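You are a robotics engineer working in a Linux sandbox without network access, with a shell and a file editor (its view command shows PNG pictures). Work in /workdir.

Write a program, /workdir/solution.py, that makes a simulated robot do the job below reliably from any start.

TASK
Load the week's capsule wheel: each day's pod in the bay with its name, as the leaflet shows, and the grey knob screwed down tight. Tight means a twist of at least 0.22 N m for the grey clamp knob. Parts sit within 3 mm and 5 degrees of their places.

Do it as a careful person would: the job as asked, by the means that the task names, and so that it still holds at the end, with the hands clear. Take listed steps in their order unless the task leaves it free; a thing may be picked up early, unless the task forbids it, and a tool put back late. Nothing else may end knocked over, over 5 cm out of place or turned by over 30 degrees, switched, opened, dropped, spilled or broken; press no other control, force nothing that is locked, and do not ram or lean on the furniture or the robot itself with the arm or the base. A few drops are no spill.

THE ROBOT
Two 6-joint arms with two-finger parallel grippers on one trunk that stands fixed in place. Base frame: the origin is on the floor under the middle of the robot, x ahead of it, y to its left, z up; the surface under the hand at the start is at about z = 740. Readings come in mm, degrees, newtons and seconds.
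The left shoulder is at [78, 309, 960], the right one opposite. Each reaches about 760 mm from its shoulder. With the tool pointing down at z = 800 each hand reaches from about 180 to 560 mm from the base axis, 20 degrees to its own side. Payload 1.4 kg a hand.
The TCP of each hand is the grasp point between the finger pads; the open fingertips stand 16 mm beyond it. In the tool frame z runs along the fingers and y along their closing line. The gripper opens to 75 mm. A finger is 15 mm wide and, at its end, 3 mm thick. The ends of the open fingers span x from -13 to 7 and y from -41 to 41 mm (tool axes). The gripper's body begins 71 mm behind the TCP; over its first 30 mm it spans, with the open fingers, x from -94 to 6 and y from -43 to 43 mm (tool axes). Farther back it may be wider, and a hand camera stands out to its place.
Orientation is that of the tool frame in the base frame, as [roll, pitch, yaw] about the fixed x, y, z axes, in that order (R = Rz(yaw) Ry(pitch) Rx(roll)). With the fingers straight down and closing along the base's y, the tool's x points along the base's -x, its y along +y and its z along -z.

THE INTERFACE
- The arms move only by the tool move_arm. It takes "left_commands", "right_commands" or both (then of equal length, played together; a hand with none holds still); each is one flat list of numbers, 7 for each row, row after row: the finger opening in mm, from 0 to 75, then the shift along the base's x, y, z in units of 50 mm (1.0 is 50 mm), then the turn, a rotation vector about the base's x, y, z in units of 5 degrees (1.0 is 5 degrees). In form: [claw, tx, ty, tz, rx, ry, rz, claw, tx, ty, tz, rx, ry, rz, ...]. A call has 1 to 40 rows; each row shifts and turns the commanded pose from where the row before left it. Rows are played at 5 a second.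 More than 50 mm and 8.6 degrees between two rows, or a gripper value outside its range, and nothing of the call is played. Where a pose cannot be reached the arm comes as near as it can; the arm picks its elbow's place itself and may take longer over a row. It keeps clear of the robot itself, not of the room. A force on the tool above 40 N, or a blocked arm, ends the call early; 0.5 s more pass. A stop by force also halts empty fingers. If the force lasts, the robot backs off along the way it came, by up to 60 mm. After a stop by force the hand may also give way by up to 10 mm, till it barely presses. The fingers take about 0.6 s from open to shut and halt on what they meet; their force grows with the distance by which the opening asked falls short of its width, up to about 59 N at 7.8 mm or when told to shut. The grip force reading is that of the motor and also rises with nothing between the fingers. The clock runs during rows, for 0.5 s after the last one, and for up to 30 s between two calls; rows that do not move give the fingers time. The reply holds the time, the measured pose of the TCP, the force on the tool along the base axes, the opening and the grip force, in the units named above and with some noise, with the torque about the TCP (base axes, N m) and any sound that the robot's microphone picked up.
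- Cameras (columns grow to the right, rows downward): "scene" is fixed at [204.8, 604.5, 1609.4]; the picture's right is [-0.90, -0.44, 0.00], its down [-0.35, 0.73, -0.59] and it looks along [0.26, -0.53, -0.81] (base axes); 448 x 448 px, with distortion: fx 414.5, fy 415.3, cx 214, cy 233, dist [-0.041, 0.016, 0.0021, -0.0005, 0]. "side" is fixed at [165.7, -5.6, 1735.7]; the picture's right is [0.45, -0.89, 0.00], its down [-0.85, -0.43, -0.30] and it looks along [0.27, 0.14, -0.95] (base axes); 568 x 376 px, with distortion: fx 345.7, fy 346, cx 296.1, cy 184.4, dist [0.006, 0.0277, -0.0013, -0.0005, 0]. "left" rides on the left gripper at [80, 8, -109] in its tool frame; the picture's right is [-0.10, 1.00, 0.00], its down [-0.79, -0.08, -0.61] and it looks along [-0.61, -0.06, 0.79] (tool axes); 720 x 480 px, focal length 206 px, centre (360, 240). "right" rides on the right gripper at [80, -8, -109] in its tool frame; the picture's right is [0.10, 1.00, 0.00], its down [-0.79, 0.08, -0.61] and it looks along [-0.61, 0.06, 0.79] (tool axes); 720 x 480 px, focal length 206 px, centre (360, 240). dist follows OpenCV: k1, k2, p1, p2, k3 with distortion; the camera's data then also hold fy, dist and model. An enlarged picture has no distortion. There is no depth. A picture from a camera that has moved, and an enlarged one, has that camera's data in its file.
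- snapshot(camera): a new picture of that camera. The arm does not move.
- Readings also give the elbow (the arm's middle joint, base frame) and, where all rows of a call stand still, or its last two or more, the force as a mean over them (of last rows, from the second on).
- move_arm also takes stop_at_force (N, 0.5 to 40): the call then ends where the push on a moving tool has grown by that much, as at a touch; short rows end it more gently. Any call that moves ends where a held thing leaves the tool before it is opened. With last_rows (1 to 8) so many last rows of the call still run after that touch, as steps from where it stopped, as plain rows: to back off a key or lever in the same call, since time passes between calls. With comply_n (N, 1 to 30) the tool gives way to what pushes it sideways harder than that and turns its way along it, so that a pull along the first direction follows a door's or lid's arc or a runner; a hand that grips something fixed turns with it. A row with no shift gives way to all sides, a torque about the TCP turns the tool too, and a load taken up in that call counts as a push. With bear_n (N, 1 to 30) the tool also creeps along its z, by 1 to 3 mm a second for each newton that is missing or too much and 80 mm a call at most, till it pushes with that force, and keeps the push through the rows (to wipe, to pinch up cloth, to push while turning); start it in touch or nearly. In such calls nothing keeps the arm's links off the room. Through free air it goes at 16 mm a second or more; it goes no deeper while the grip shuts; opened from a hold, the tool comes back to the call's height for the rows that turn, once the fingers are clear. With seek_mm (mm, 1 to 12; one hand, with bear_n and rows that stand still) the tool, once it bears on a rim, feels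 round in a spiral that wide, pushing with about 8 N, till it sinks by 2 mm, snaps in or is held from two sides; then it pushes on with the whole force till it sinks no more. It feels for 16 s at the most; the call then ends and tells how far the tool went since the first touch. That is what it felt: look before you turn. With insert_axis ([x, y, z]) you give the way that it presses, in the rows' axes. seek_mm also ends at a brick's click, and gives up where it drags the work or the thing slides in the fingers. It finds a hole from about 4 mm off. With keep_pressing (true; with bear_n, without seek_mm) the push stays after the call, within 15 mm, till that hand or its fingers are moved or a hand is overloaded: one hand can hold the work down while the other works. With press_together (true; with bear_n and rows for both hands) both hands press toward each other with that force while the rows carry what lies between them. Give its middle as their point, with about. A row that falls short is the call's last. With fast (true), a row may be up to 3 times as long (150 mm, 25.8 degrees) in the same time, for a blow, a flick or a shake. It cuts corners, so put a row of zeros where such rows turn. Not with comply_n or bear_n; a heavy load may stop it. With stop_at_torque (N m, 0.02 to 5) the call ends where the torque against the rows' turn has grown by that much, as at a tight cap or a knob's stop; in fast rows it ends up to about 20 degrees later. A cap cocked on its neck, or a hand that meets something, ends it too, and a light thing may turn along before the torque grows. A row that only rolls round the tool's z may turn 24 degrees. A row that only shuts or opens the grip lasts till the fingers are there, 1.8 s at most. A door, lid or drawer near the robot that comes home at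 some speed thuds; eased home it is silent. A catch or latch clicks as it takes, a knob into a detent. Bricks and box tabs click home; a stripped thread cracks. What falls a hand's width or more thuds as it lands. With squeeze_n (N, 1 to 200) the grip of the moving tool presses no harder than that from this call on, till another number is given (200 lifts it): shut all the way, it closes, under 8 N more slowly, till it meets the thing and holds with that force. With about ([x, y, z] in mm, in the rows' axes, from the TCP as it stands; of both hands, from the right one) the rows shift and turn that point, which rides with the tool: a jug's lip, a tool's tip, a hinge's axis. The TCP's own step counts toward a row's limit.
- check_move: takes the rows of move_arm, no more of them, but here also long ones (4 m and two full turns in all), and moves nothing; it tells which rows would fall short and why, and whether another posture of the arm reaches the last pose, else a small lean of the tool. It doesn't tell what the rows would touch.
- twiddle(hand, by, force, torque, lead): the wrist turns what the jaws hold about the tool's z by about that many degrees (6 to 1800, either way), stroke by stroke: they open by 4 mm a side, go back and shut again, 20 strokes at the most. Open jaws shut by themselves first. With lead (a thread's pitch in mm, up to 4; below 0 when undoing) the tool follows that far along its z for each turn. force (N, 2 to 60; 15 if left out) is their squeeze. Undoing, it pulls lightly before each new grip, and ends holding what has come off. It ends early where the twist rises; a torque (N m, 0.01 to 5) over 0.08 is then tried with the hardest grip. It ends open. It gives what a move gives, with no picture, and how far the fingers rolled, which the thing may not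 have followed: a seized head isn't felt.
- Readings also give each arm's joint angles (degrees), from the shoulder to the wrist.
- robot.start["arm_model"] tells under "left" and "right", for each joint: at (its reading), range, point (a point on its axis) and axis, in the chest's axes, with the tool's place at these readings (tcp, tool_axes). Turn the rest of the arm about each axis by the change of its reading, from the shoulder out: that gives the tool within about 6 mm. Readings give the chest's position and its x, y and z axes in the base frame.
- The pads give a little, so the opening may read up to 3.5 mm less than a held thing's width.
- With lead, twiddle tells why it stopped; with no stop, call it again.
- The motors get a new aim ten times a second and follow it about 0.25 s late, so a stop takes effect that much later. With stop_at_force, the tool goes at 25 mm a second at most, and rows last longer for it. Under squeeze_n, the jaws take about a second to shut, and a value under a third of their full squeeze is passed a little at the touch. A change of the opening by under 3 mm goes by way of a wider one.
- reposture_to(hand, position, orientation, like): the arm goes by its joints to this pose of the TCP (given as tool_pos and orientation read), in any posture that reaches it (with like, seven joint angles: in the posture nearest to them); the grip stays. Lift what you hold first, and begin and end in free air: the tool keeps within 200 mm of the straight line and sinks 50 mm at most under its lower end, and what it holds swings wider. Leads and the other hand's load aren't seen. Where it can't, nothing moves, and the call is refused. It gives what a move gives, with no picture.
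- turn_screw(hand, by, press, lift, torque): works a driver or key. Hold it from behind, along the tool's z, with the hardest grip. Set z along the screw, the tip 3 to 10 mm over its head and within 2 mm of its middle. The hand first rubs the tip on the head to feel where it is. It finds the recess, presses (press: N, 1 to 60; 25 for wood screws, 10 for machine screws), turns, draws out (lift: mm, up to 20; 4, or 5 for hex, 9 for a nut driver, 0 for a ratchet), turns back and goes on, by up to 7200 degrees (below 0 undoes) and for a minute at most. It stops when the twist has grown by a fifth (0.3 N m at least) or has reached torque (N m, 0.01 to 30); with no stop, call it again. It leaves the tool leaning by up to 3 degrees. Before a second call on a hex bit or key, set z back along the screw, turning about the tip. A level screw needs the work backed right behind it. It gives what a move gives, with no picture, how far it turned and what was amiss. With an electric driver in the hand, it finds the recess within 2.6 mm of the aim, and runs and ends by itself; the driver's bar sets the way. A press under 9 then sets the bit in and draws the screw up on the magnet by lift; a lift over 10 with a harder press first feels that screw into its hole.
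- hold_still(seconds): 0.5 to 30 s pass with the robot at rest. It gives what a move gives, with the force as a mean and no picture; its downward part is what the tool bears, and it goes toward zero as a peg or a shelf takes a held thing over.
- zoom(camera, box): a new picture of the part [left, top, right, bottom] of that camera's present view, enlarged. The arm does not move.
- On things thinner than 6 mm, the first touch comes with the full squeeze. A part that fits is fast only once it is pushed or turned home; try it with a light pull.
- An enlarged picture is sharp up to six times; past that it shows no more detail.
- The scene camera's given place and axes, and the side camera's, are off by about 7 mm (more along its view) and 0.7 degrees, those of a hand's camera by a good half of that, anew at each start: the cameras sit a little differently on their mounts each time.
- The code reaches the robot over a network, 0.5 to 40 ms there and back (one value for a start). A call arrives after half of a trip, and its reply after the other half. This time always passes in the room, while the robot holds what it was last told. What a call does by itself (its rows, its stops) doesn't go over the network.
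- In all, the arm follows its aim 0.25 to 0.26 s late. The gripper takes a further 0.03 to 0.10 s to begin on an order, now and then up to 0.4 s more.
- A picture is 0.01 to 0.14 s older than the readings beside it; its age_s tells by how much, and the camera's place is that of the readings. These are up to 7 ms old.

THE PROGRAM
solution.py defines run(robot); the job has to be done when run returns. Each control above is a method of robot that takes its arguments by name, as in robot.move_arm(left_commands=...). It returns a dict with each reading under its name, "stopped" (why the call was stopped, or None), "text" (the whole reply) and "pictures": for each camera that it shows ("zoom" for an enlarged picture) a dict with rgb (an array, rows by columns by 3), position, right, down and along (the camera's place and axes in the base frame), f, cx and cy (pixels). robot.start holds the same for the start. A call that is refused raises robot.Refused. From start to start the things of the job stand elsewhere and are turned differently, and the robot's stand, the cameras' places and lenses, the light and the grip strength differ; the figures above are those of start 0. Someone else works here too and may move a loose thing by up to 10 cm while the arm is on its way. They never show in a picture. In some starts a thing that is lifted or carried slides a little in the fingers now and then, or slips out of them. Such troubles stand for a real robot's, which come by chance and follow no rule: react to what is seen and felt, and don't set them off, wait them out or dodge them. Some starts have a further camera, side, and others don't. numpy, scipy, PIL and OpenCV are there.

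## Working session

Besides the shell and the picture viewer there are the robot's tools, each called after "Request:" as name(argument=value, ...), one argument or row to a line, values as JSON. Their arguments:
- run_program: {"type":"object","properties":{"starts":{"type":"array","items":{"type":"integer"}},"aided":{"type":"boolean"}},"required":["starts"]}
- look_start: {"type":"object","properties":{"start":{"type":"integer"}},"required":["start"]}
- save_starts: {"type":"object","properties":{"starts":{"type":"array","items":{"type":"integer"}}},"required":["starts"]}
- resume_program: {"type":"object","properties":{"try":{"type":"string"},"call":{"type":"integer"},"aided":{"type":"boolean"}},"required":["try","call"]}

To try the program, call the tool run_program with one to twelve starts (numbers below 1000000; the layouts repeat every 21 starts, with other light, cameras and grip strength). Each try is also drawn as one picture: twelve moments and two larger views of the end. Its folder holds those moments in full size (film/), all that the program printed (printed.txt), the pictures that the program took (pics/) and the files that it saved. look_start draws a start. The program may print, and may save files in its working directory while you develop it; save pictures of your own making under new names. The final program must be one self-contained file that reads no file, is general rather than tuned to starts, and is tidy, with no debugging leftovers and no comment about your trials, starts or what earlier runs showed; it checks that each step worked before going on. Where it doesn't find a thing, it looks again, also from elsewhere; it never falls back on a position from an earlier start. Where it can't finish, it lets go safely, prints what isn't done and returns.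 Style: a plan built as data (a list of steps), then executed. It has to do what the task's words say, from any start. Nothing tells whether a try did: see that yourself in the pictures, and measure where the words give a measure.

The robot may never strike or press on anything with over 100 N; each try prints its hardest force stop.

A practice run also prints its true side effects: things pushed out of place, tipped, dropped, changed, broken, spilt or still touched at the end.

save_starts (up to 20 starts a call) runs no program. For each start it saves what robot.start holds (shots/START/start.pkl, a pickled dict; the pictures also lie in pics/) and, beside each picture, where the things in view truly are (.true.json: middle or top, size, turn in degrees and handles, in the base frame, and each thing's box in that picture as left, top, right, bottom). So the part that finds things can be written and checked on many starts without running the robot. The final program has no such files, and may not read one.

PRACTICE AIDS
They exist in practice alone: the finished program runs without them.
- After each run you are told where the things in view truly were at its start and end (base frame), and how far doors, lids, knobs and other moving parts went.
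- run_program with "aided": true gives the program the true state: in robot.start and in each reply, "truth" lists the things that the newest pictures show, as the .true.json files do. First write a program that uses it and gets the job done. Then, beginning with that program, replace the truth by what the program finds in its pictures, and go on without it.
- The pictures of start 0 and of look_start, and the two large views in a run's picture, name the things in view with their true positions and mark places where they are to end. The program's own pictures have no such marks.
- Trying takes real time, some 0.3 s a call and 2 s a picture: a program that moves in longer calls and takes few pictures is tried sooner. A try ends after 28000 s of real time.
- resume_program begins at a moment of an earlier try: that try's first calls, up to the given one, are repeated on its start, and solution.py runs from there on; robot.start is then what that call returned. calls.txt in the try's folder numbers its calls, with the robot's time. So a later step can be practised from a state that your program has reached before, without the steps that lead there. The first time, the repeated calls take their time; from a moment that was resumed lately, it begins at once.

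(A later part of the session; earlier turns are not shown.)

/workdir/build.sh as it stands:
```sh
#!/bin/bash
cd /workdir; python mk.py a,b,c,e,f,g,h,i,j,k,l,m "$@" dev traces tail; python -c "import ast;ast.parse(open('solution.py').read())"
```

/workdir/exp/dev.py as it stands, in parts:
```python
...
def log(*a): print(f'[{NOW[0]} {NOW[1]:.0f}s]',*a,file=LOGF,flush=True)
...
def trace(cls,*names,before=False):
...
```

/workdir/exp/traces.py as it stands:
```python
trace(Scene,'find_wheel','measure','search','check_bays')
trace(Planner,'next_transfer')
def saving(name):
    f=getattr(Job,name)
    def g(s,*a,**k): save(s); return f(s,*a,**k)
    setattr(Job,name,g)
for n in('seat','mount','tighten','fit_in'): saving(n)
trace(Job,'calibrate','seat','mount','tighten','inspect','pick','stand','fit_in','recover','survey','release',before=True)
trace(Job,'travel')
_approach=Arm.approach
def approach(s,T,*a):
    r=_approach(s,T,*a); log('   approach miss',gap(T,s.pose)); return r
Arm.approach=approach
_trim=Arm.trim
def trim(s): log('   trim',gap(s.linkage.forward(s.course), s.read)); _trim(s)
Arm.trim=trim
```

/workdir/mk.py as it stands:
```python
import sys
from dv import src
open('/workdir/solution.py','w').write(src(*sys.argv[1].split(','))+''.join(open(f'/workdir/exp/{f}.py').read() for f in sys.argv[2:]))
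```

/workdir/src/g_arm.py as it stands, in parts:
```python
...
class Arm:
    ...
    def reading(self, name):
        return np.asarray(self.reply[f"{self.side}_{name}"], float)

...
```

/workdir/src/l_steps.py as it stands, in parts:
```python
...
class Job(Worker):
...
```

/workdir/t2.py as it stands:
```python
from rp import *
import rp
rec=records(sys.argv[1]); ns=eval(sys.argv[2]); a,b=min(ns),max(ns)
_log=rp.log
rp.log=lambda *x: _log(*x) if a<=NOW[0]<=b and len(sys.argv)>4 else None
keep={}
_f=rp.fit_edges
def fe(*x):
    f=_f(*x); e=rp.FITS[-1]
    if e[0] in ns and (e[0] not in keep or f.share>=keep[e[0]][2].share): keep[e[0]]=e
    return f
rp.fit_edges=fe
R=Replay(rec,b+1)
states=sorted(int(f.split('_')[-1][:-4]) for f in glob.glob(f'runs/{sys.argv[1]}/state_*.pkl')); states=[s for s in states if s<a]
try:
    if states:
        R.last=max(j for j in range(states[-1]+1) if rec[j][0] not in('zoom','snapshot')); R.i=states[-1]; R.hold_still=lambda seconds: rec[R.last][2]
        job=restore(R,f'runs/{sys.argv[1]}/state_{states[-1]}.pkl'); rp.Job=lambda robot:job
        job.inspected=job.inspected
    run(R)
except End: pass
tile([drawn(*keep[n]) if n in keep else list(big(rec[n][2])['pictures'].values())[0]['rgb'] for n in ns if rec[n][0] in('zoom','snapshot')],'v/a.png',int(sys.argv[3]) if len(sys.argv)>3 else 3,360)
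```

```bash
cd /workdir && cat >> exp/traces.py <<'EOF'
trace(Job,'knob_height','careful_stroke','best_swing')
_stroke=Job.stroke
def stroke(s,arm,grip,start,end,height,**k):
    r=_stroke(s,arm,grip,start,end,height,**k); log(f'   stroke {start:.0f}>{end:.0f} h{height:.1f} M',np.round(arm.reading('moment')*100),'F',arm.reading('contact_force'),f'w{arm.width:.1f}',r or ''); return r
Job.stroke=stroke
EOF
./build.sh; cat src/f_parts.py src/i_find.py
```

```text
# ---------------------------------------------------------------- the gripper (tool frame)

PAD = np.array([-3.0, 0.0, 8.0])  # the middle of the part of a finger that grips
WIDE = 75.0
FINGER_SECTIONS = ((16, -7, 2.5), (-13, -31, 7.5), (-62, -73, 28))  # z, back edge's x, thickness
FINGER_FRONT = 6.5
HOUSING = box((-94, -62, -105), (8, 62, -62))


def finger_solids(opening):
    return [Solid([(x, side * (opening / 2 + y), z) for z, back, thickness in sections
                   for x in (back, FINGER_FRONT) for y in (0, thickness)])
            for side in (1, -1) for sections in (FINGER_SECTIONS[:2], FINGER_SECTIONS[1:])]


def gripper_cloud(opening, camera):
    """Points on the fingers, the housing, the wrist and the camera, for clearance checks."""
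    levels, backs, thicknesses = np.array(FINGER_SECTIONS[::-1]).T
    points = []
    for z in (16, 9, 2, -6, -14, -24, -36, -49, -62):
        back, thickness = np.interp(z, levels, backs), np.interp(z, levels, thicknesses)
        points += [(x, side * (opening / 2 + y), z) for x in np.linspace(back, FINGER_FRONT, 4)
                   for side in (1, -1) for y in (0, thickness)]
    points += itertools.product((-94, -60, -26, 8), (-62, -20, 20, 62), (-64, -100))
    wrist = [ring(36, z, 8) + (-44, 0, 0) for z in (-130, -170)]
    lens = camera[:3, 3] + (box((-12, -12, -23), (12, 12, 1)).corners @ camera[:3, :3].T)
    stalk = along(np.array([0, 0, -120.0]), lens.mean(0), 20)
    return np.vstack([points, *wrist, lens, stalk])


def finger_edges(opening):
    """The fingers' outline as the hand's camera sees it."""
    outline = (((6.3, 2.3, 15), (6.3, 7.5, -14), 1, 1.3), ((6.3, 7.5, -14), (6.3, 23.4, -51), 1, 2),
               ((6.3, 0, 15), (-6.7, 0, 15), -1, 1.5), ((-6.7, 0, 15), (-39.9, 1.3, -25), -1, 2))
    parts = []
    for side in (1, -1):
        place = lambda point: (np.array(point) + (0, opening / 2, 0)) * (1, side, 1)
        for start, end, facing, spacing in outline:
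            start, end = place(start), place(end)
            parts.append(Edges(along(start, end, spacing, 3), unit(end - start), (0, side * facing, 0), LIGHTER))
        parts.append(Edges(along(place((5.9, 0, 15)), place((5.9, 2.3, 15)), 0.4, 0.5),
                           (0, 1, 0), (0, 0, 1), LIGHTER))
    return Edges.join(parts)


# ---------------------------------------------------------------- the wheel and its board
# The wheel's frame is the world frame: its origin is on the board under the stud, and
# Monday's bay, marked by two red dots, lies along -x. The week runs clockwise from there.

UP = np.array([0.0, 0.0, 1.0])
BAY_ANGLE = 360 / 7
WHEEL_RADIUS, BAY_FLOOR, WALL_TOP, POD_TOP, STUD_TOP = 100.0, 14.0, 22.0, 42.0, 56.0
BOARD_LOW, BOARD_HIGH, TABLE = np.array([-110, -315]), np.array([210, 315]), -12.0
TABLE_HEIGHT = 740.0  # over the floor
POST = [cylinder(9, 0, 38, 8), cylinder(4.2, 0, STUD_TOP, 8)]
WHEEL = [cylinder(WHEEL_RADIUS + 1, 0, BAY_FLOOR), Solid(np.r_[ring(84, 0, 7), ring(84, WALL_TOP, 7)]), *POST]
SURFACES = [box((-1000, -1500, -100), (1000, 1500, TABLE)), box((*BOARD_LOW, TABLE), (*BOARD_HIGH, 0))]
PIN = cylinder(5, 0, 6, 6).moved(pose((70, 170, 0)))
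LEAFLET = Solid([(x, y, z) for y in (-330, 330) for x, z in ((222, TABLE), (700, TABLE), (400, 330))])
RED_DOTS = np.array([turn(2, 180 + angle) @ (89.5, 0, BAY_FLOOR) for angle in (-16.5, 16.5)])


def wall_edges():
    inner, outer = (ring(apothem / np.cos(np.pi / 7), WALL_TOP, 7) for apothem in (29.9, 74))
    parts = []
    for i in range(7):
        for start, end in ((inner[i], inner[i - 1]), (outer[i], outer[i - 1]), (inner[i], outer[i])):
            tangent = unit(end - start)
            for outward in (np.cross(tangent, UP), np.cross(UP, tangent)):
                parts.append(Edges(along(start, end, 4, 4) + 1.4 * outward, tangent, outward, DARKER))
    return Edges.join(parts)


WALL_EDGES = wall_edges()


def rim_edges(eye):
    outward = ring(1, 0, 140)
    sight = eye - ring(WHEEL_RADIUS, BAY_FLOOR, 140)
    chamfer_hidden = -(sight * outward).sum(-1) > sight[:, 2]
    rim = np.where(chamfer_hidden[:, None], (WHEEL_RADIUS - 2) * outward + BAY_FLOOR * UP,
                   WHEEL_RADIUS * outward + (BAY_FLOOR - 2) * UP)
    return Edges(rim, np.cross(UP, outward), outward, DARKER)


def wheel_edges(eye):
    return Edges.join([WALL_EDGES, rim_edges(eye)])


# ---------------------------------------------------------------- the loose parts

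class Grips:
    """Ways to hold a part: the tool's pose in the part's frame, the width held, and a cost."""

    def __init__(self, poses, widths, costs):
        self.poses, self.widths, self.costs = np.array(poses), np.array(widths), np.array(costs)

    @classmethod
    def around(cls, families):
        """For each closing line, the hand coming from every side, either way round."""
        grips = []
        for closing, zero, width, cost, pad_at in families:
            for sign, pitch in itertools.product((1, -1), range(0, 360, 5)):
                approach = spin(pitch * np.array(closing)) @ zero
                across = sign * np.array(closing)
                rotation = np.column_stack([np.cross(across, approach), across, approach])
                grips.append((pose(pad_at(approach) - rotation @ PAD, rotation), width, cost))
        return cls(*zip(*grips))


class Pod:
    """Origin in the middle, x toward the long face, z toward the lid with the day's name."""

    HALF, DEPTH = 14.0, 40
    HEEL, LEANS = np.array([-20, 0, -10]), np.array([0, 3, 6, 9, 12])  # into a far bay it goes heel first
    PLAN = np.array([(20, -32.4, 0), (20, 32.4, 0), (-20, 13.15, 0), (-20, -13.15, 0)])
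    SIDES = unit(np.roll(PLAN, -1, 0) - PLAN)
    NORMALS = np.cross(SIDES, UP)
    solids = [Solid(np.r_[PLAN + HALF * UP, PLAN - HALF * UP])]
    cloud = np.vstack([along(a, b, 9) + z * UP for a, b in zip(PLAN, np.roll(PLAN, -1, 0)) for z in (-14, 14)])
    radius, spread = 40.0, (10, 10, 10, 6, 6, 6)
    rests = [np.eye(3), turn(0, 180), turn(1, 90), *(turn(1, 90) @ turn(2, s * (90 + BAY_ANGLE / 2)) for s in (1, -1))]

    def __init__(self, day, index, hue, hue_spread, saturation):
        self.name, self.hue, self.hue_spread, self.saturation = day + " pod", hue, hue_spread, saturation
        self.goal = pose(rotation=turn(2, 180 - index * BAY_ANGLE)) @ pose((52, 0, BAY_FLOOR + self.HALF))
        self.goals = self.goal @ pose(self.HEEL, turn(1, -self.LEANS)) @ pose(-self.HEEL)
        self.pose, self.placed, self.bad_picks, self.bad_fits = None, False, [], []

    def is_seated(self, T):
        miss = gap(self.goal, T)
        return norm(miss[:2]) < 3 and abs(miss[2]) < 3 and norm(miss[3:]) < 5

    @classmethod
    def edges(cls, eye):
        """The outline and the creases of the rounded prism; its body is a little inside its lid."""
        parts = []

        def add(start, end, first, second, rounding, inset, spacing):
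            tangent, corner = unit(end - start), (first + second) / (1 + first @ second)
            points = along(start, end, spacing, 2 + rounding) - rounding * corner - inset
            sight = unit(eye - points.mean(0))
            if (first @ sight) * (second @ sight) < 0:
                outward = unit(np.cross(tangent, sight))
                outward *= np.sign(outward @ corner)
                parts.append(Edges(points + rounding * outward, tangent, outward, OUTLINE))
            elif first[2] > 0 and min(first @ sight, second @ sight) > 0.2:
                parts.append(Edges(points + rounding * unit(corner), tangent, second - first, EITHER)[::2])

        for i, (start, normal) in enumerate(zip(cls.PLAN, cls.NORMALS)):
            end, before, lift = cls.PLAN[(i + 1) % 4], cls.NORMALS[i - 1], cls.HALF * UP
            add(start + lift, end + lift, UP, normal, 1.0, 0, 2)
            add(start - lift, end - lift, -UP, normal, 2.3, 0.5 * normal, 2)
            add(start - 15 * UP, start + 13 * UP, before, normal, 3.2, 0.5 * (before + normal) / (1 + before @ normal), 1.5)
        return Edges.join(parts)


def pod_grips():
    """Across the parallel faces, across lid and base, or across a slanted face and the far corner."""
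    high = lambda approach: -approach[2] * (19 - 11 * approach[2] ** 2) * UP
    families = [((1, 0, 0), -UP, Pod.DEPTH, 0.0, lambda approach: high(approach) - 6 * approach * (0, 1, 0)),
                ((0, 0, 1), (1, 0, 0), 28, 0.3, lambda approach: (3, 0, 0) - 11 * approach)]
    for normal, corner in ((Pod.NORMALS[1], Pod.PLAN[0]), (Pod.NORMALS[3], Pod.PLAN[1])):
        middle = 0.94 * corner + 28 * normal
        families.append((normal, -UP, 57, 0.4, lambda approach, at=middle: at + high(approach)))
    return Grips.around(families)


Pod.grips = pod_grips()
WEEK = [  # each day's hue, how far that may stray, and its least saturation
    ("Monday", 3, 14, 0.45), ("Tuesday", 25, 10, 0.52), ("Wednesday", 50, 12, 0.5), ("Thursday", 130, 30, 0.3),
    ("Friday", 218, 14, 0.45), ("Saturday", 272, 24, 0.3), ("Sunday", 330, 19, 0.18)]
FIRST_TURN = 60  # given to the knob before the hand first lets it go


class Knob:
    """Origin in the middle of the underside; a wide flange below a hub with a threaded hole."""

    FLANGE, HUB, TOP = 4.0, 15.25, 22.0
    LEAD_IN = 7.0  # how far it slides onto the stud before the thread takes
    name, radius, spread = "clamp knob", 40.0, (15, 15, 15, 6, 6, 0.01)
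    solids = [cylinder(40, 0, FLANGE), cylinder(15.5, 0, TOP, 12)]
    cloud = np.r_[ring(40, 0, 24), ring(22, 0, 12), ring(15.5, TOP, 12)]
    rests = [np.eye(3)]
    goals = pose(STUD_TOP * UP, turn(2, range(0, 360, 15)))

    def __init__(self):
        self.grips = Grips.around([(turn(2, heading)[1], -UP, 30, 0.0, self.pad_at) for heading in range(0, 180, 15)])
        self.pose, self.placed, self.bad_picks, self.bad_fits = None, False, [], []

    @staticmethod
    def pad_at(approach):
        return (15 - 3 * approach[2]) * UP

    @classmethod
    def edges(cls, eye):
        outward = ring(1, 0, 96)
        tangents, parts = np.cross(UP, outward), []
        for radius, z, stride in ((cls.radius, cls.FLANGE, 1), (cls.HUB, cls.TOP, 2)):
            points = radius * outward + z * UP
            side_seen = (unit(eye - points) * outward).sum(-1) > 0.15
            parts.append(Edges(points, tangents, outward, np.where(side_seen, DARKER, OUTLINE))[::stride])
        parts[0] = parts[0][~cls.solids[1].hides(eye, parts[0].points, 1)]
        parts.append(Edges(4.1 * outward + cls.TOP * UP, tangents, -outward, DARKER)[::4])
        return Edges.join(parts)


# ---------------------------------------------------------------- finding things in a picture

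REACHES = (4, 3, 2, 1.5, 1.2)
FAR_REACHES = (8, 6, *REACHES)
WHEEL_SPREAD = (20, 20, 20, 8, 8, 8)
WORK_ZONE = np.array([(200, -650), (830, 750)])  # in the robot's base frame


def find_discs(view, arm, height, radii):
    """The spots of the work zone, at that height, that best show a level round outline, with its radius."""
    cell = min(radii) / 20
    spots = apply(arm.base, np.stack(np.meshgrid(*(np.arange(*span, cell) for span in WORK_ZONE.T), 0), -1)[:, :, 0])
    spots[..., 2] = height
    points = apply(inv(arm.camera), spots)
    light = cv2.GaussianBlur(np.log(view.colours(view.pixels(points)) + 25), (0, 0), 1.0)
    slope = np.gradient(light, axis=1) + 1j * np.gradient(light, axis=0)
    field = (slope ** 2).sum(-1) / ((np.abs(slope) ** 2).sum(-1) + 0.02 ** 2) * view.shows(points)
    offset = np.add.outer(1j * np.arange(-35, 36), np.arange(-35, 36))
    scores = []
    for radius in radii:
        band = np.exp(-(np.abs(offset) - radius / cell) ** 2 / 2)
        kernel = band / band.sum() * np.exp(2j * np.angle(offset))
        scores.append(cv2.filter2D(field.real, -1, kernel.real) + cv2.filter2D(field.imag, -1, kernel.imag))
    score = np.max(scores, axis=0)
    peaks = np.argwhere((score == cv2.dilate(score, np.ones((21, 21)))) & (score > 0.15))
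    peaks = [tuple(peak) for peak in sorted(peaks, key=lambda peak: -score[tuple(peak)])]
    blockers = arm.blockers()
    return [(spots[peak], radii[np.argmax([layer[peak] for layer in scores])]) for peak in peaks
            if not any(solid.hides(np.zeros(3), points[peak]) for solid, _ in blockers)]


def track(view, guess, edges_of, blockers, spread, reach):
    """Fit a thing's edges after searching sideways for them, up to the reach."""
    edges = edges_of(inv(guess)[:3, 3]).seen(view, guess, blockers)
    if len(edges.points) < 24:
        return Fit(guess)
    start = best_shift(view, guess, edges[::2], grid(reach, max(1, reach / 22)), max(0.7, reach / 30))
    return fit_edges(view, start, edges_of, blockers, spread, FAR_REACHES)


def fit_whole_wheel(view, guess, blockers):
    """Fit the wheel however it is turned: the walls fix it up to a bay, the red dots mark Monday."""
    rim = fit_edges(view, guess, rim_edges, blockers, (40, 40, 40, 6, 6, 0.01), (24, 18, 12, 8, 6)).pose
    fit = max((track(view, start @ pose(rotation=turn(2, yaw)), wheel_edges, blockers, WHEEL_SPREAD, 14)
               for start in (guess, rim) for yaw in np.arange(0, BAY_ANGLE, 6.5)), key=lambda fit: fit.share)
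    fit = fit_edges(view, fit.pose, wheel_edges, blockers, WHEEL_SPREAD, FAR_REACHES)
    bays = fit.pose @ pose(rotation=turn(2, BAY_ANGLE * np.arange(7)))
    colours = view.colours(view.pixels(apply(bays, RED_DOTS)))
    redness = (colours[..., 0] / (colours[..., 1:].max(-1) + 10)).min(1)
    return bays[redness.argmax()] if fit.share > 0.4 and redness.max() > 1.1 * np.sort(redness)[-2] else None


def white_of(view, wheel):
    """The camera's colour cast, from the white rim of the wheel."""
    points = apply(wheel, ring(84, BAY_FLOOR, 70))
    colours = view.colours(view.pixels(points[view.shows(points)]))
    colours = colours[(colours.max(1) < 250) & (colours.min(1) > 0.55 * colours.max(1))]
    if len(colours) < 10:
        return np.ones(3)
    white = np.median(colours[colours.sum(1) >= np.median(colours.sum(1))], axis=0)
    return white / white.max()


def tinted(pod, colours, white, strictness=1.0):
    """Which pixels of a picture have the pod's colour."""
    hue, saturation, value = cv2.split(cv2.cvtColor(colours / np.float32(255 * white), cv2.COLOR_RGB2HSV))
    return ((np.abs((hue - pod.hue + 180) % 360 - 180) < pod.hue_spread)
            & (saturation > strictness * pod.saturation) & (value > 0.1))


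class Blob:
    """The outline of a patch of colour, measured in mm as if it lay at the given height."""

    def __init__(self, view, camera, hull, height):
        rays = view.rays(hull)
        self.axes = Rotation.align_vectors([unit(rays.min(0) + rays.max(0))], [UP])[0].as_matrix()
        sight = camera[:3, :3] @ self.axes[:, 2]
        self.distance = (height - camera[2, 3]) / min(sight[2], -0.05)
        self.spot = camera[:3, 3] + self.distance * sight
        self.outline = (rays @ self.axes)[:, :2] / (rays @ self.axes)[:, 2:] * self.distance
        self.misfit = abs(np.log((cv2.contourArea(np.float32(self.outline)) + 1) / 2300))


def pod_blobs(view, camera, white, pod, height):
    """The patches that have the pod's colour and about its size, the likeliest first."""
    smooth, blobs = cv2.GaussianBlur(view.rgb, (0, 0), 0.8), []
    brush = np.ones((1 + 2 * int(view.focal / 400),) * 2, np.uint8)
    for strictness in (0.8, 1.0, 1.2, 1.45):
        mask = cv2.morphologyEx(np.uint8(tinted(pod, smooth, white, strictness)), cv2.MORPH_OPEN, brush)
        contours = cv2.findContours(mask, cv2.RETR_EXTERNAL, cv2.CHAIN_APPROX_SIMPLE)[0]
        blobs += [Blob(view, camera, cv2.convexHull(contour)[:, 0], height) for contour in contours
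                  if cv2.contourArea(contour) > 12]
    return sorted((blob for blob in blobs if blob.misfit < 1.3), key=lambda blob: blob.misfit)


def pod_attitudes():
    """The ways a pod may lie, each with how unusual it is."""
    rotations, oddities = [], []
    for rest, tilts in zip(Pod.rests[::2], ((0, 10, 20, 30, 45), (0, 15), (0, 15))):
        for tilt in tilts:
            for way in np.arange(0, 360, 30 if tilt > 15 else 45) if tilt else [0]:
                rotations.append(turn(2, np.arange(0, 360, 5)) @ turn(2, way) @ turn(1, tilt) @ turn(2, -way) @ rest)
                oddities += 72 * [0.15 * (tilt > 0) + 0.15 * (tilt > 30) + 0.15 * (rest[2, 2] < 0.5)]
    return np.concatenate(rotations), np.array(oddities)


ATTITUDES, ODDITIES = pod_attitudes()
POD_CORE = np.array([(x, side * y, z) for x, y in ((18.3, 29.8), (-18.3, 12.1))
                     for side in (1, -1) for z in (12.3, -12.3)])  # the pod less its rounding


def pod_guesses(blob, camera, count):
    """Distinct poses (camera frame) in which a pod is as wide as the blob in every direction."""
    ways = ring(1, 0, 36)[:, :2]
    rotations = blob.axes.T @ camera[:3, :3].T @ ATTITUDES
    corners = POD_CORE @ rotations.transpose(0, 2, 1)
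    models = ((corners[..., :2] / (1 + corners[..., 2:] / blob.distance)) @ ways.T).max(1) + 1.7
    seen = (blob.outline @ ways.T).max(0)
    centred = np.eye(36) - ways @ ways.T / 18
    shapes, shape = models @ centred, seen @ centred
    scales = (shapes @ shape / (shapes ** 2).sum(1))[:, None]
    costs = norm(shape - scales * shapes) / 6 + ODDITIES + 3 * np.abs(np.log(scales[:, 0]))
    middles = np.c_[(seen - scales * models) @ ways / 18, np.full(len(scales), blob.distance)] / scales
    poses, guesses = pose(middles @ blob.axes.T, blob.axes @ rotations), []
    for T in poses[np.argsort(costs)[:400]]:
        if len(guesses) < count and all(norm(gap(T, other)[3:]) > 22 for other in guesses):
            guesses.append(T)
    return guesses


POD_LABEL = np.array([(x, y * (18 + 0.45 * x), Pod.HALF) for x in np.linspace(-12, 16, 15) for y in np.linspace(-1, 1, 15)])


def colours_at(view, points, blockers):
    keep = in_sight(view, points, blockers)
    return view.colours(view.pixels(points))[keep]


def lid_up(view, T, blockers, known):
    """A pod's outline is the same either way up; the white name tells the lid from the base."""
    flipped = T @ pose(rotation=turn(0, 180))
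    if known is not None:
        return T if T[:3, 2] @ known[:3, 2] > 0 else flipped
    facing, averted = (T, flipped) if inv(T)[2, 3] > 0 else (flipped, T)
    colours = colours_at(view, apply(facing, POD_LABEL), blockers)
    if len(colours) < 80:
        return facing
    low, high = np.percentile(colours.min(1), (25, 93))
    return facing if high - low > 0.15 * (high + 20) else averted
```

Request:
run_program(
  starts=[3,9,8,19],
)

```text
start 3: the program ran to its end; ended at 870 s after 639 calls; force stops 0; side effects: none; picture: runs/024_start3/film.png
truly, at the start (base frame, mm): red monday pod middle [482.0, 210.0, 766.0], turned -158.0 degrees; orange tuesday pod middle [645.0, 387.0, 763.0], turned -117.0 degrees; yellow wednesday pod middle [410.0, -167.0, 754.0], turned -92.0 degrees; green thursday pod middle [396.0, 294.0, 754.0], turned 110.0 degrees; blue friday pod middle [481.0, -134.0, 766.0], turned -43.0 degrees; purple saturday pod middle [509.0, 358.0, 766.0], turned -106.0 degrees; pink sunday pod middle [706.0, -133.0, 766.0], turned -79.0 degrees; grey clamp knob middle [607.0, 284.0, 763.0], turned -176.0 degrees; green t-shirt middle [371.0, 800.0, 770.0], its own corners (two of the hem, then the upper outer ends) [[271.0, 816.0, 746.0], [415.0, 882.0, 753.0], [413.0, 854.0, 745.0], [291.0, 758.0, 745.0]], the middle of its top edge [406.0, 781.0, 754.0], 22% lying open; pod wheel middle [550.0, 60.0, 780.0], turned -90.0 degrees
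truly, at the end (base frame, mm): red monday pod middle [508.0, 70.0, 780.0], turned -97.0 degrees; orange tuesday pod middle [532.0, 108.0, 780.0], turned -149.0 degrees; yellow wednesday pod middle [576.0, 113.0, 780.0], turned 160.0 degrees; green thursday pod middle [608.0, 79.0, 780.0], turned 109.0 degrees; blue friday pod middle [601.0, 35.0, 780.0], turned 57.0 degrees; purple saturday pod middle [563.0, 11.0, 780.0], turned 5.0 degrees; pink sunday pod middle [521.0, 27.0, 780.0], turned -46.0 degrees; grey clamp knob middle [559.0, 63.0, 805.0], turned 122.0 degrees; divider middle [565.0, -550.0, 774.0], turned 0.0 degrees; slotted block middle [565.0, -550.0, 750.0], turned 0.0 degrees; green t-shirt middle [371.0, 800.0, 770.0], its own corners (two of the hem, then the upper outer ends) [[271.0, 816.0, 746.0], [415.0, 882.0, 753.0], [413.0, 854.0, 745.0], [291.0, 758.0, 745.0]], the middle of its top edge [406.0, 781.0, 754.0], 22% lying open; cloth tray middle [325.0, -775.0, 762.0], turned -90.0 degrees
The wheel is loaded and the knob is tight.

start 9: the program ran to its end; ended at 847 s after 658 calls; force stops 0; side effects: none; picture: runs/024_start9/film.png
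truly, at the start (base frame, mm): red monday pod middle [409.0, 38.0, 754.0], turned -114.0 degrees; orange tuesday pod middle [439.0, 550.0, 754.0], turned -168.0 degrees; yellow wednesday pod middle [615.0, -140.0, 754.0], turned 24.0 degrees; green thursday pod middle [714.0, 198.0, 766.0], turned -9.0 degrees; blue friday pod middle [538.0, 50.0, 766.0], turned 21.0 degrees; purple saturday pod middle [404.0, 374.0, 754.0], turned -14.0 degrees; pink sunday pod middle [498.0, -81.0, 766.0], turned 175.0 degrees; grey clamp knob middle [590.0, 492.0, 763.0], turned -128.0 degrees; pod wheel middle [550.0, 210.0, 780.0], turned -90.0 degrees
truly, at the end (base frame, mm): red monday pod middle [501.0, 211.0, 780.0], turned -90.0 degrees; orange tuesday pod middle [520.0, 251.0, 780.0], turned -141.0 degrees; yellow wednesday pod middle [563.0, 261.0, 780.0], turned 167.0 degrees; green thursday pod middle [598.0, 233.0, 780.0], turned 116.0 degrees; blue friday pod middle [598.0, 188.0, 780.0], turned 64.0 degrees; purple saturday pod middle [563.0, 160.0, 780.0], turned 13.0 degrees; pink sunday pod middle [519.0, 170.0, 780.0], turned -38.0 degrees; grey clamp knob middle [552.0, 210.0, 805.0], turned -154.0 degrees; cloth tray middle [325.0, -625.0, 762.0], turned -90.0 degrees; divider middle [565.0, -400.0, 774.0], turned 0.0 degrees; slotted block middle [565.0, -400.0, 750.0], turned 0.0 degrees; pod wheel middle [552.0, 210.0, 780.0], turned -90.0 degrees
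Setback in 'put the Wednesday pod in its bay': the Wednesday pod is not where it was
The wheel is loaded and the knob is tight.

start 8: the program ran to its end; ended at 244 s after 259 calls; force stops 0; side effects: none; picture: runs/024_start8/film.png
truly, at the start (base frame, mm): red monday pod middle [471.0, -97.0, 766.0], turned -149.0 degrees; orange tuesday pod middle [408.0, 386.0, 758.0], turned 57.0 degrees; yellow wednesday pod middle [721.0, 109.0, 766.0], turned -81.0 degrees; green thursday pod middle [460.0, 255.0, 766.0], turned -154.0 degrees; blue friday pod middle [699.0, -118.0, 766.0], turned -173.0 degrees; purple saturday pod middle [397.0, 141.0, 754.0], turned 158.0 degrees; pink sunday pod middle [471.0, -193.0, 766.0], turned 26.0 degrees; grey clamp knob middle [553.0, 417.0, 763.0], turned -109.0 degrees; pod wheel middle [550.0, 110.0, 780.0], turned -90.0 degrees; dark work board middle [600.0, 110.0, 749.0], turned -90.0 degrees
truly, at the end (base frame, mm): red monday pod middle [498.0, 110.0, 780.0], turned -90.0 degrees; orange tuesday pod middle [517.0, 151.0, 780.0], turned -141.0 degrees; yellow wednesday pod middle [721.0, 109.0, 766.0], turned -81.0 degrees; green thursday pod middle [460.0, 255.0, 766.0], turned -154.0 degrees; blue friday pod middle [699.0, -118.0, 766.0], turned -173.0 degrees; purple saturday pod middle [397.0, 141.0, 754.0], turned 158.0 degrees; pink sunday pod middle [471.0, -193.0, 766.0], turned 26.0 degrees; grey clamp knob middle [553.0, 417.0, 763.0], turned -109.0 degrees; divider middle [565.0, -500.0, 774.0], turned 0.0 degrees; cloth tray middle [325.0, -725.0, 762.0], turned -90.0 degrees; slotted block middle [565.0, -500.0, 750.0], turned 0.0 degrees
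Setback in 'put the Wednesday pod in its bay': there is no way to take hold of the Wednesday pod
Setback in 'put the Wednesday pod in its bay': there is no way to take hold of the Wednesday pod
Setback in 'put the Wednesday pod in its bay': there is no way to take hold of the Wednesday pod
Setback in 'put the Wednesday pod in its bay': there is no way to take hold of the Wednesday pod
Setback in 'put the Wednesday pod in its bay': there is no way to take hold of the Wednesday pod
Setback in 'put the Wednesday pod in its bay': there is no way to take hold of the Wednesday pod
Setback in 'put the Wednesday pod in its bay': the fingers did not get round the Wednesday pod
Not done: put the Wednesday pod in its bay; put the Thursday pod in its bay; put the Friday pod in its bay; put the Saturday pod in its bay; put the Sunday pod in its bay; check the pods; set the knob on the stud; screw the knob down tight

start 19: the program ran to its end; ended at 1057 s after 799 calls; force stops 0; side effects: none; picture: runs/024_start19/film.png
truly, at the start (base frame, mm): red monday pod middle [605.0, -235.0, 754.0], turned -173.0 degrees; orange tuesday pod middle [482.0, 362.0, 766.0], turned 168.0 degrees; yellow wednesday pod middle [424.0, -51.0, 766.0], turned -18.0 degrees; green thursday pod middle [392.0, 282.0, 766.0], turned -170.0 degrees; blue friday pod middle [435.0, -129.0, 766.0], turned -173.0 degrees; purple saturday pod middle [354.0, 383.0, 760.0], turned -90.0 degrees; pink sunday pod middle [662.0, 0.0, 766.0], turned 36.0 degrees; grey clamp knob middle [668.0, 237.0, 763.0], turned -85.0 degrees; pod wheel middle [500.0, 110.0, 780.0], turned -90.0 degrees; dark work board middle [550.0, 110.0, 749.0], turned -90.0 degrees
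truly, at the end (base frame, mm): red monday pod middle [444.0, 105.0, 780.0], turned -88.0 degrees; orange tuesday pod middle [462.0, 146.0, 780.0], turned -140.0 degrees; yellow wednesday pod middle [506.0, 157.0, 780.0], turned 169.0 degrees; green thursday pod middle [541.0, 130.0, 780.0], turned 117.0 degrees; blue friday pod middle [543.0, 85.0, 780.0], turned 67.0 degrees; purple saturday pod middle [508.0, 56.0, 780.0], turned 14.0 degrees; pink sunday pod middle [464.0, 65.0, 780.0], turned -37.0 degrees; grey clamp knob middle [495.0, 107.0, 805.0], turned -11.0 degrees; divider middle [515.0, -500.0, 774.0], turned 0.0 degrees; slotted block middle [515.0, -500.0, 750.0], turned 0.0 degrees; cloth tray middle [275.0, -725.0, 762.0], turned -90.0 degrees
Setback in 'put the Monday pod in its bay': the Monday pod is not where it was
Setback in 'set the knob on the stud': the wheel is not where it was
The wheel is loaded and the knob is tight.
```

View /workdir/runs/024_start8/film.png

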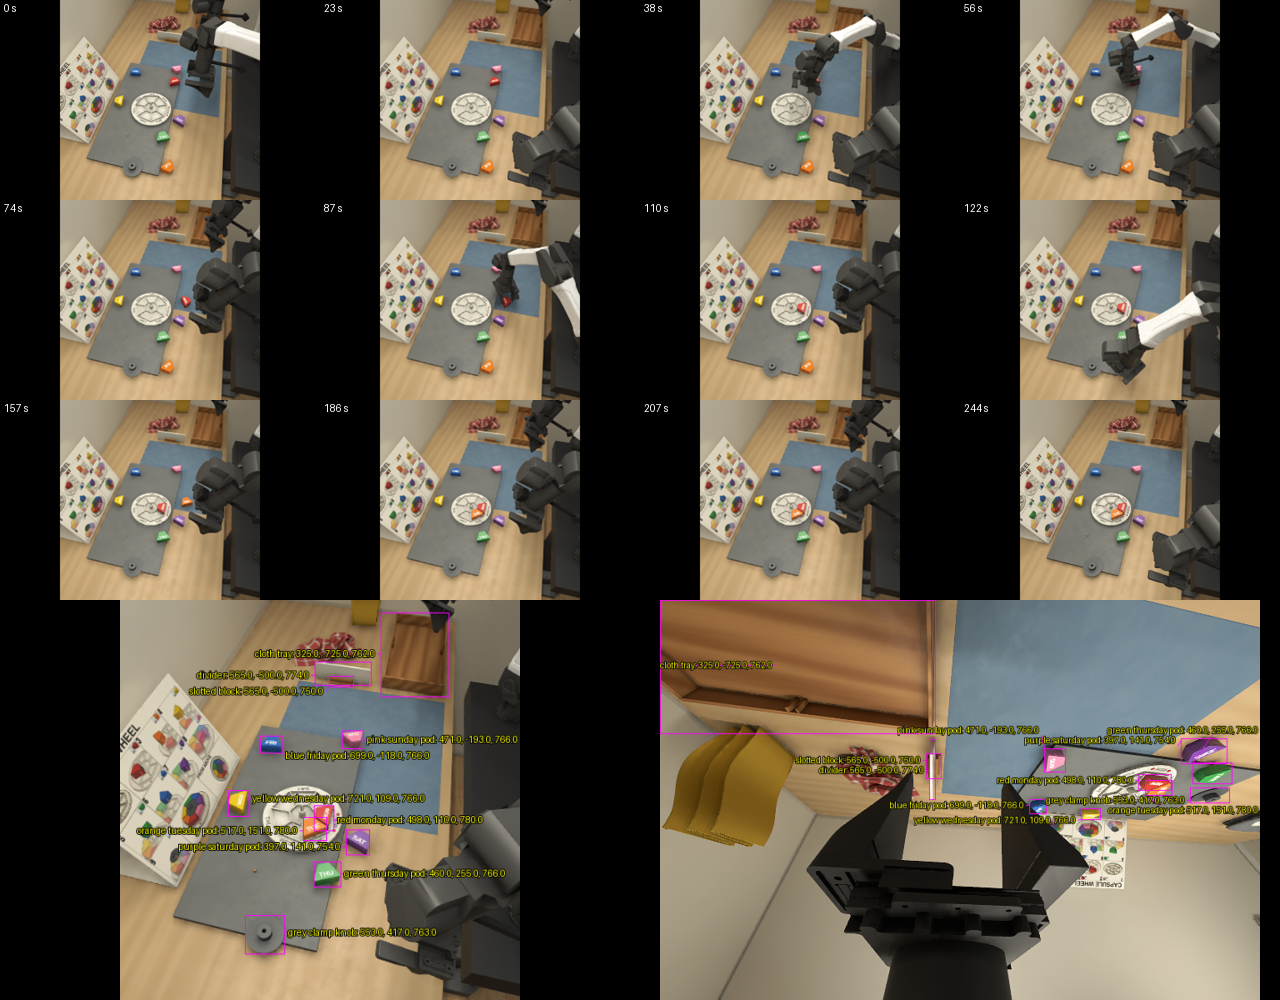

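```bash
cd /workdir; awk '/> seat Wed/{f=1} f' runs/024_start8/log.txt | grep -v trim | cut -c1-170 | head -150
```

```text
[155 179s] > seat Wed
[155 179s] saved
[155 179s] > survey Wed
[156 183s]    travel left [-235.3  201.7  288. ] h-178.5 t153.0 -> None 
[157 186s]    travel right [-236.9 -210.8  288. ] h-177.4 t153.0 -> None 
[158 186s]    learn left fit0.95/436 [ 0.3  1.6 -0.6  0.1 -0.   0.1]
[159 186s]    learn right fit0.97/442 [ 0.4 -0.1 -0.3 -0.  -0.  -0. ]
[162 186s]    measure left Wed [167.5  -9.3  10. ] -> [175.   -8.5   1.5] h-80.4 t37.0 fit0.81/50
[163 186s]    measure right Wed [176.7   4.   10. ] -> [156.  -12.8  19.9] h55.2 t133.8 fit0.98/46
[164 186s]    measure left Thu [-88.4 147.7  10. ] -> [-89.7 144.7  13.4] h116.3 t0.2 fit0.97/123
[165 186s]    measure right Fri [ 155.  -228.6   10. ] -> [ 161.4 -229.1    4.5] h94.0 t3.1 fit0.78/87
[166 186s]    measure left Sat [-149.4   32.3   10. ] -> [-117.3    0.3  -45.9] h59.9 t41.6 fit0.67/66
[167 186s]    measure right Sat [-153.    35.3   10. ] -> [-153.1   31.3    1.2] h72.5 t14.5 fit0.74/86
[168 186s]    measure right Sun [ -70.4 -306.7   10. ] -> [ -80.5 -302.3   14.7] h-64.4 t0.4 fit0.98/115
[169 186s]    measure left cla [  6.3 305.6   0. ] -> [  4.5 306.9  -1.6] h-0.0 t0.3 fit0.88/148
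[169 186s]    search [left,right] [Wed,Thu,Fri,Sat,Sun,cla] -> [] 
[169 186s]    next_transfer True -> None 
[169 186s] SETBACK in seat there is no way to take hold of the Wednesday pod
[169 186s] > recover
[169 186s] > seat Wed
[169 186s] saved
[169 186s] > survey Wed
[170 186s]    learn left fit0.95/420 [ 0.1 -0.1  0.1  0.  -0.1 -0. ]
[171 186s]    learn right fit0.96/439 [ 0.  -0.1 -0.3 -0.  -0.  -0. ]
[174 186s]    measure left Wed [167.2  -9.   10. ] -> [181.7 -11.4  -3. ] h-80.3 t37.0 fit0.77/48
[175 186s]    measure right Wed [177.3   4.3  10. ] -> [156.2 -12.6  20.5] h57.0 t131.5 fit1.00/48
[176 186s]    measure left Thu [-88.6 147.8  10. ] -> [-89.8 144.7  13.4] h116.3 t0.3 fit0.98/124
[177 186s]    measure right Fri [ 152.9 -228.5   10. ] -> [ 151.9 -228.    10.9] h97.7 t0.7 fit0.97/109
[178 186s]    measure left Sat [-148.9   31.9   10. ] -> [-103.9   -9.8  -64.6] h58.8 t41.6 fit0.63/62
[179 186s]    measure right Sat [-152.8   35.6   10. ] -> [-153.5   31.     1.6] h72.4 t15.7 fit0.72/84
[180 186s]    measure right Sun [ -71.6 -306.4   10. ] -> [ -80.6 -302.3   14.7] h-64.4 t0.4 fit0.98/115
[181 186s]    measure left cla [  4.4 305.6   0. ] -> [  4.4 306.8  -1.6] h-0.0 t0.2 fit0.88/147
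[181 186s]    search [left,right] [Wed,Thu,Fri,Sat,Sun,cla] -> [] 
[181 186s]    next_transfer True -> None 
[181 186s] SETBACK in seat there is no way to take hold of the Wednesday pod
[181 186s] > recover
[181 186s] > seat Wed
[181 186s] saved
[181 186s] > survey Wed
[182 186s]    learn left fit0.95/420 [ 0.1 -0.1  0.1  0.  -0.1 -0. ]
[183 186s]    learn right fit0.97/442 [-0.  -0.1 -0.3 -0.  -0.  -0. ]
[186 186s]    measure right Wed [169.9   1.7  10. ] -> [155.3 -12.9  21.1] h56.9 t131.7 fit1.00/48
[187 186s]    measure left Thu [-88.7 147.8  10. ] -> [-89.8 144.7  13.5] h116.4 t0.2 fit0.97/123
[188 186s]    measure right Fri [ 150.7 -228.5   10. ] -> [ 151.9 -228.    10.9] h97.7 t0.8 fit0.96/108
[189 186s]    measure left Sat [-149.7   32.4   10. ] -> [-117.8    0.9  -44.7] h60.3 t41.2 fit0.70/69
[190 186s]    measure right Sat [-152.8   35.6   10. ] -> [-150.6   35.4   -3.2] h68.9 t2.0 fit0.66/76
[191 186s]    measure right Sun [ -84.7 -305.4   10. ] -> [ -80.6 -302.3   14.7] h-64.4 t0.4 fit0.98/115
[192 186s]    measure left cla [  4.4 305.6   0. ] -> [  4.3 306.8  -1.5] h-0.0 t0.2 fit0.88/147
[192 186s]    search [left,right] [Wed,Thu,Fri,Sat,Sun,cla] -> [] 
[192 186s]    next_transfer True -> None 
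[192 186s] SETBACK in seat there is no way to take hold of the Wednesday pod
[192 186s] > recover
[192 186s] > seat Wed
[192 186s] saved
[192 186s] > survey Wed
[193 186s]    learn left fit0.95/420 [ 0.1 -0.1  0.1 -0.  -0.  -0. ]
[194 186s]    learn right fit0.98/445 [-0.  -0.1 -0.2 -0.  -0.  -0. ]
[197 186s]    measure right Wed [170.    3.2  10. ] -> [155.9 -12.6  20.7] h56.9 t131.5 fit0.96/46
[198 186s]    measure left Thu [-88.7 147.9  10. ] -> [-89.8 144.7  13.5] h116.4 t0.3 fit0.97/123
[199 186s]    measure right Fri [ 151.1 -228.3   10. ] -> [ 161.9 -229.2    4.1] h94.0 t3.1 fit0.75/84
[200 186s]    measure left Sat [-149.2   32.    10. ] -> [-117.8    0.8  -44.8] h60.2 t41.3 fit0.69/68
[201 186s]    measure right Sat [-152.5   35.5   10. ] -> [-153.3   30.6    2.4] h67.6 t0.1 fit0.98/113
[202 186s]    measure right Sun [-166.5   25.8   10. ] -> None fit0.98/113
[203 186s]    measure left Sun [ -74.9 -314.    10. ] -> None fit0.59/74
[204 186s]    measure right Sun [ -84.6 -305.2   10. ] -> [ -80.6 -302.3   14.7] h-64.4 t0.4 fit0.98/115
[205 186s]    measure left cla [  4.4 305.6   0. ] -> [  4.4 306.9  -1.7] h-0.0 t0.2 fit0.89/149
[205 186s]    search [left,right] [Wed,Thu,Fri,Sat,Sun,cla] -> [] 
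[205 186s]    next_transfer True -> None 
[205 186s] SETBACK in seat there is no way to take hold of the Wednesday pod
[205 186s] > recover
[205 186s] > seat Wed
[205 186s] saved
[205 186s] > survey Wed
[206 186s]    learn left fit0.96/425 [ 0.1 -0.1  0.1 -0.  -0.  -0. ]
[207 186s]    learn right fit0.97/443 [-0.  -0.1 -0.2  0.  -0.  -0. ]
[210 186s]    measure left Wed [166.6  -8.6  10. ] -> [181.  -10.6  -2.8] h-80.2 t36.9 fit0.81/50
[211 186s]    measure right Wed [178.1   6.5  10. ] -> [155.9 -12.6  20.7] h57.0 t131.5 fit0.98/48
[212 186s]    measure left Thu [-87.9 147.9  10. ] -> [-89.9 144.7  13.5] h116.4 t0.3 fit0.98/124
[213 186s]    measure right Fri [ 151.3 -228.2   10. ] -> [ 161.7 -229.2    4.2] h94.1 t3.0 fit0.77/86
[214 186s]    measure left Sat [-149.6   32.1   10. ] -> [-153.2   31.2    2.1] h68.7 t4.8 fit0.89/100
[215 186s]    measure right Sun [ -72.3 -305.9   10. ] -> [ -80.6 -302.3   14.8] h-64.3 t0.4 fit0.98/115
[216 186s]    measure left cla [  4.4 305.6   0. ] -> [  4.3 306.9  -1.6] h-0.0 t0.2 fit0.87/146
[216 186s]    search [left,right] [Wed,Thu,Fri,Sat,Sun,cla] -> [] 
[216 186s]    next_transfer True -> None 
[216 186s] SETBACK in seat there is no way to take hold of the Wednesday pod
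[216 186s] > recover
[216 186s] > seat Wed
[216 186s] saved
[216 186s] > survey Wed
[217 186s]    learn left fit0.95/421 [ 0.  -0.1  0.1 -0.  -0.   0. ]
[218 186s]    learn right fit0.97/441 [-0.1 -0.1 -0.1  0.   0.  -0. ]
[221 186s]    measure left Wed [166.4  -8.4  10. ] -> [185.  -12.6  -5.4] h-80.2 t36.9 fit0.83/35
[222 186s]    measure right Wed [178.5   6.7  10. ] -> [154.9 -13.   21.4] h57.0 t131.5 fit0.98/49
[223 186s]    measure left Thu [-87.9 147.9  10. ] -> [-89.8 144.7  13.5] h116.3 t0.3 fit0.98/124
[224 186s]    measure right Fri [ 151.9 -229.4   10. ] -> [ 162.2 -229.3    3.9] h94.0 t3.1 fit0.78/87
[225 186s]    measure left Sat [-149.3   32.1   10. ] -> [-117.9    0.9  -44.7] h60.2 t41.4 fit0.68/67
[226 186s]    measure right Sat [-152.8   35.3   10. ] -> [-153.5   31.1    1.7] h72.5 t15.7 fit0.72/84
[227 186s]    measure right Sun [ -71.2 -306.3   10. ] -> [ -80.6 -302.3   14.8] h-64.4 t0.4 fit0.98/115
[228 186s]    measure left cla [  6.3 305.6   0. ] -> [  4.3 306.9  -1.6] h-0.0 t0.2 fit0.88/147
[228 186s]    search [left,right] [Wed,Thu,Fri,Sat,Sun,cla] -> [] 
[228 186s]    next_transfer True -> None 
[228 186s] SETBACK in seat there is no way to take hold of the Wednesday pod
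[228 186s] > recover
[228 186s] > seat Wed
[228 186s] saved
[228 186s] > survey Wed
[229 186s]    learn left fit0.95/420 [ 0.  -0.1  0.1 -0.  -0.  -0. ]
[230 186s]    learn right fit0.97/443 [-0.1 -0.1 -0.1 -0.   0.  -0. ]
[233 186s]    measure left Wed [166.1  -8.3  10. ] -> [200.7 -27.2 -11.8] h10.7 t132.9 fit0.85/50
[234 186s]    measure right Wed [178.8   6.9  10. ] -> [189.7   4.4  -1.5] h-175.1 t9.5 fit0.98/49
[235 186s]    measure left Thu [-87.9 148.   10. ] -> [-89.8 144.7  13.5] h116.3 t0.2 fit0.98/124
[236 186s]    measure right Fri [ 152.1 -229.3   10. ] -> [ 154.3 -228.2    9.3] h97.0 t0.7 fit0.79/88
[237 186s]    measure left Sat [-149.4   32.2   10. ] -> [-117.6    0.6  -45.1] h60.1 t41.4 fit0.70/69
[238 186s]    measure right Sat [-152.9   35.3   10. ] -> [-153.3   31.2    1.5] h72.3 t14.7 fit0.76/89
[239 186s]    measure right Sun [ -71.2 -306.2   10. ] -> [ -80.6 -302.3   14.7] h-64.4 t0.4 fit0.98/115
[240 186s]    measure left cla [  4.4 305.6   0. ] -> [  4.3 306.9  -1.6] h-0.0 t0.2 fit0.88/147
[240 186s]    search [left,right] [Wed,Thu,Fri,Sat,Sun,cla] -> [] 
[240 186s]    next_transfer True -> <left Wed w57 slant55 room33 [-165.  -90.    2.] h150.0 t0.0> 
[240 186s] > pick <left Wed w57 slant55 room33 [-165.  -90.    2.] h150.0 t0.0>
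[241 216s]    travel right [-251.2 -563.1  268. ] h-177.4 t160.0 -> None 
[242 221s]    travel left [150.   -5.9  70.4] h166.6 t131.9 -> None 
[243 221s]    measure left Wed -> [171.2  -3.5  11.2] h-171.7 t0.2 [10.6  4.3 -6.3  3.3 -8.7  3.2] fit0.92/109
[243 221s]    next_transfer True -> <left Wed w57 slant50 room37 [-165.  -90.    2.] h150.0 t0.0> 
[243 221s] > pick <left Wed w57 slant50 room37 [-165.  -90.    2.] h150.0 t0.0>
[244 223s]    travel left [157.7  -7.   63.4] h162.8 t130.0 -> None 
[245 223s]    measure left Wed -> [171.   -2.7  11.1] h-171.4 t0.9 [-0.2  0.8 -0.2  0.7  0.7  0.3] fit0.97/115
[247 226s]    approach miss [-1.   0.1 -0.8  0.2  0.1 -0. ]
[248 226s]    measure left Wed -> [171.5  -0.7   8.9] h-171.3 t6.0 [ 0.5  2.  -2.2 -1.1  5.2  0. ] fit0.99/73
[250 230s]    approach miss [-0.1  0.1  0.3 -0.1 -0.1 -0.2]
[251 230s]    measure left Wed -> [183.2  -5.2   7.5] h-174.1 t10.6 [11.7 -4.5 -1.4 -1.1  4.4 -2.7] fit0.90/94
[253 234s]    approach miss [-27.5   7.5  -1.7   0.1  -0.2  -0.2]
[254 234s]    measure left Wed -> [178.8  -4.7  12.2] h-171.4 t1.1 [-4.4  0.5  4.6  2.  -9.4  2.6] fit1.00/104
[256 238s]    approach miss [-0.   0.9 -1.4  0.1 -0.1 -0. ]
[257 238s]    measure left Wed -> [174.8  -0.8  11.2] h-172.3 t0.4 [-4.   3.9 -1.  -0.1 -0.8 -0.9] fit1.00/104
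[257 238s] SETBACK in pick the fingers did not get round the Wednesday pod
[257 238s] > recover
[259 244s]    travel left [-269.1  349.5  268. ] h-178.5 t160.0 -> None 
[259 244s] cpu 49
```

```bash
cd /workdir; python t2.py 024_start8 '[162,163,166,167,243,248,251,254,257]' 3 | tail -3
```

```text
Setback in 'put the Wednesday pod in its bay': there is no way to take hold of the Wednesday pod
Setback in 'put the Wednesday pod in its bay': there is no way to take hold of the Wednesday pod
Setback in 'put the Wednesday pod in its bay': the fingers did not get round the Wednesday pod
```

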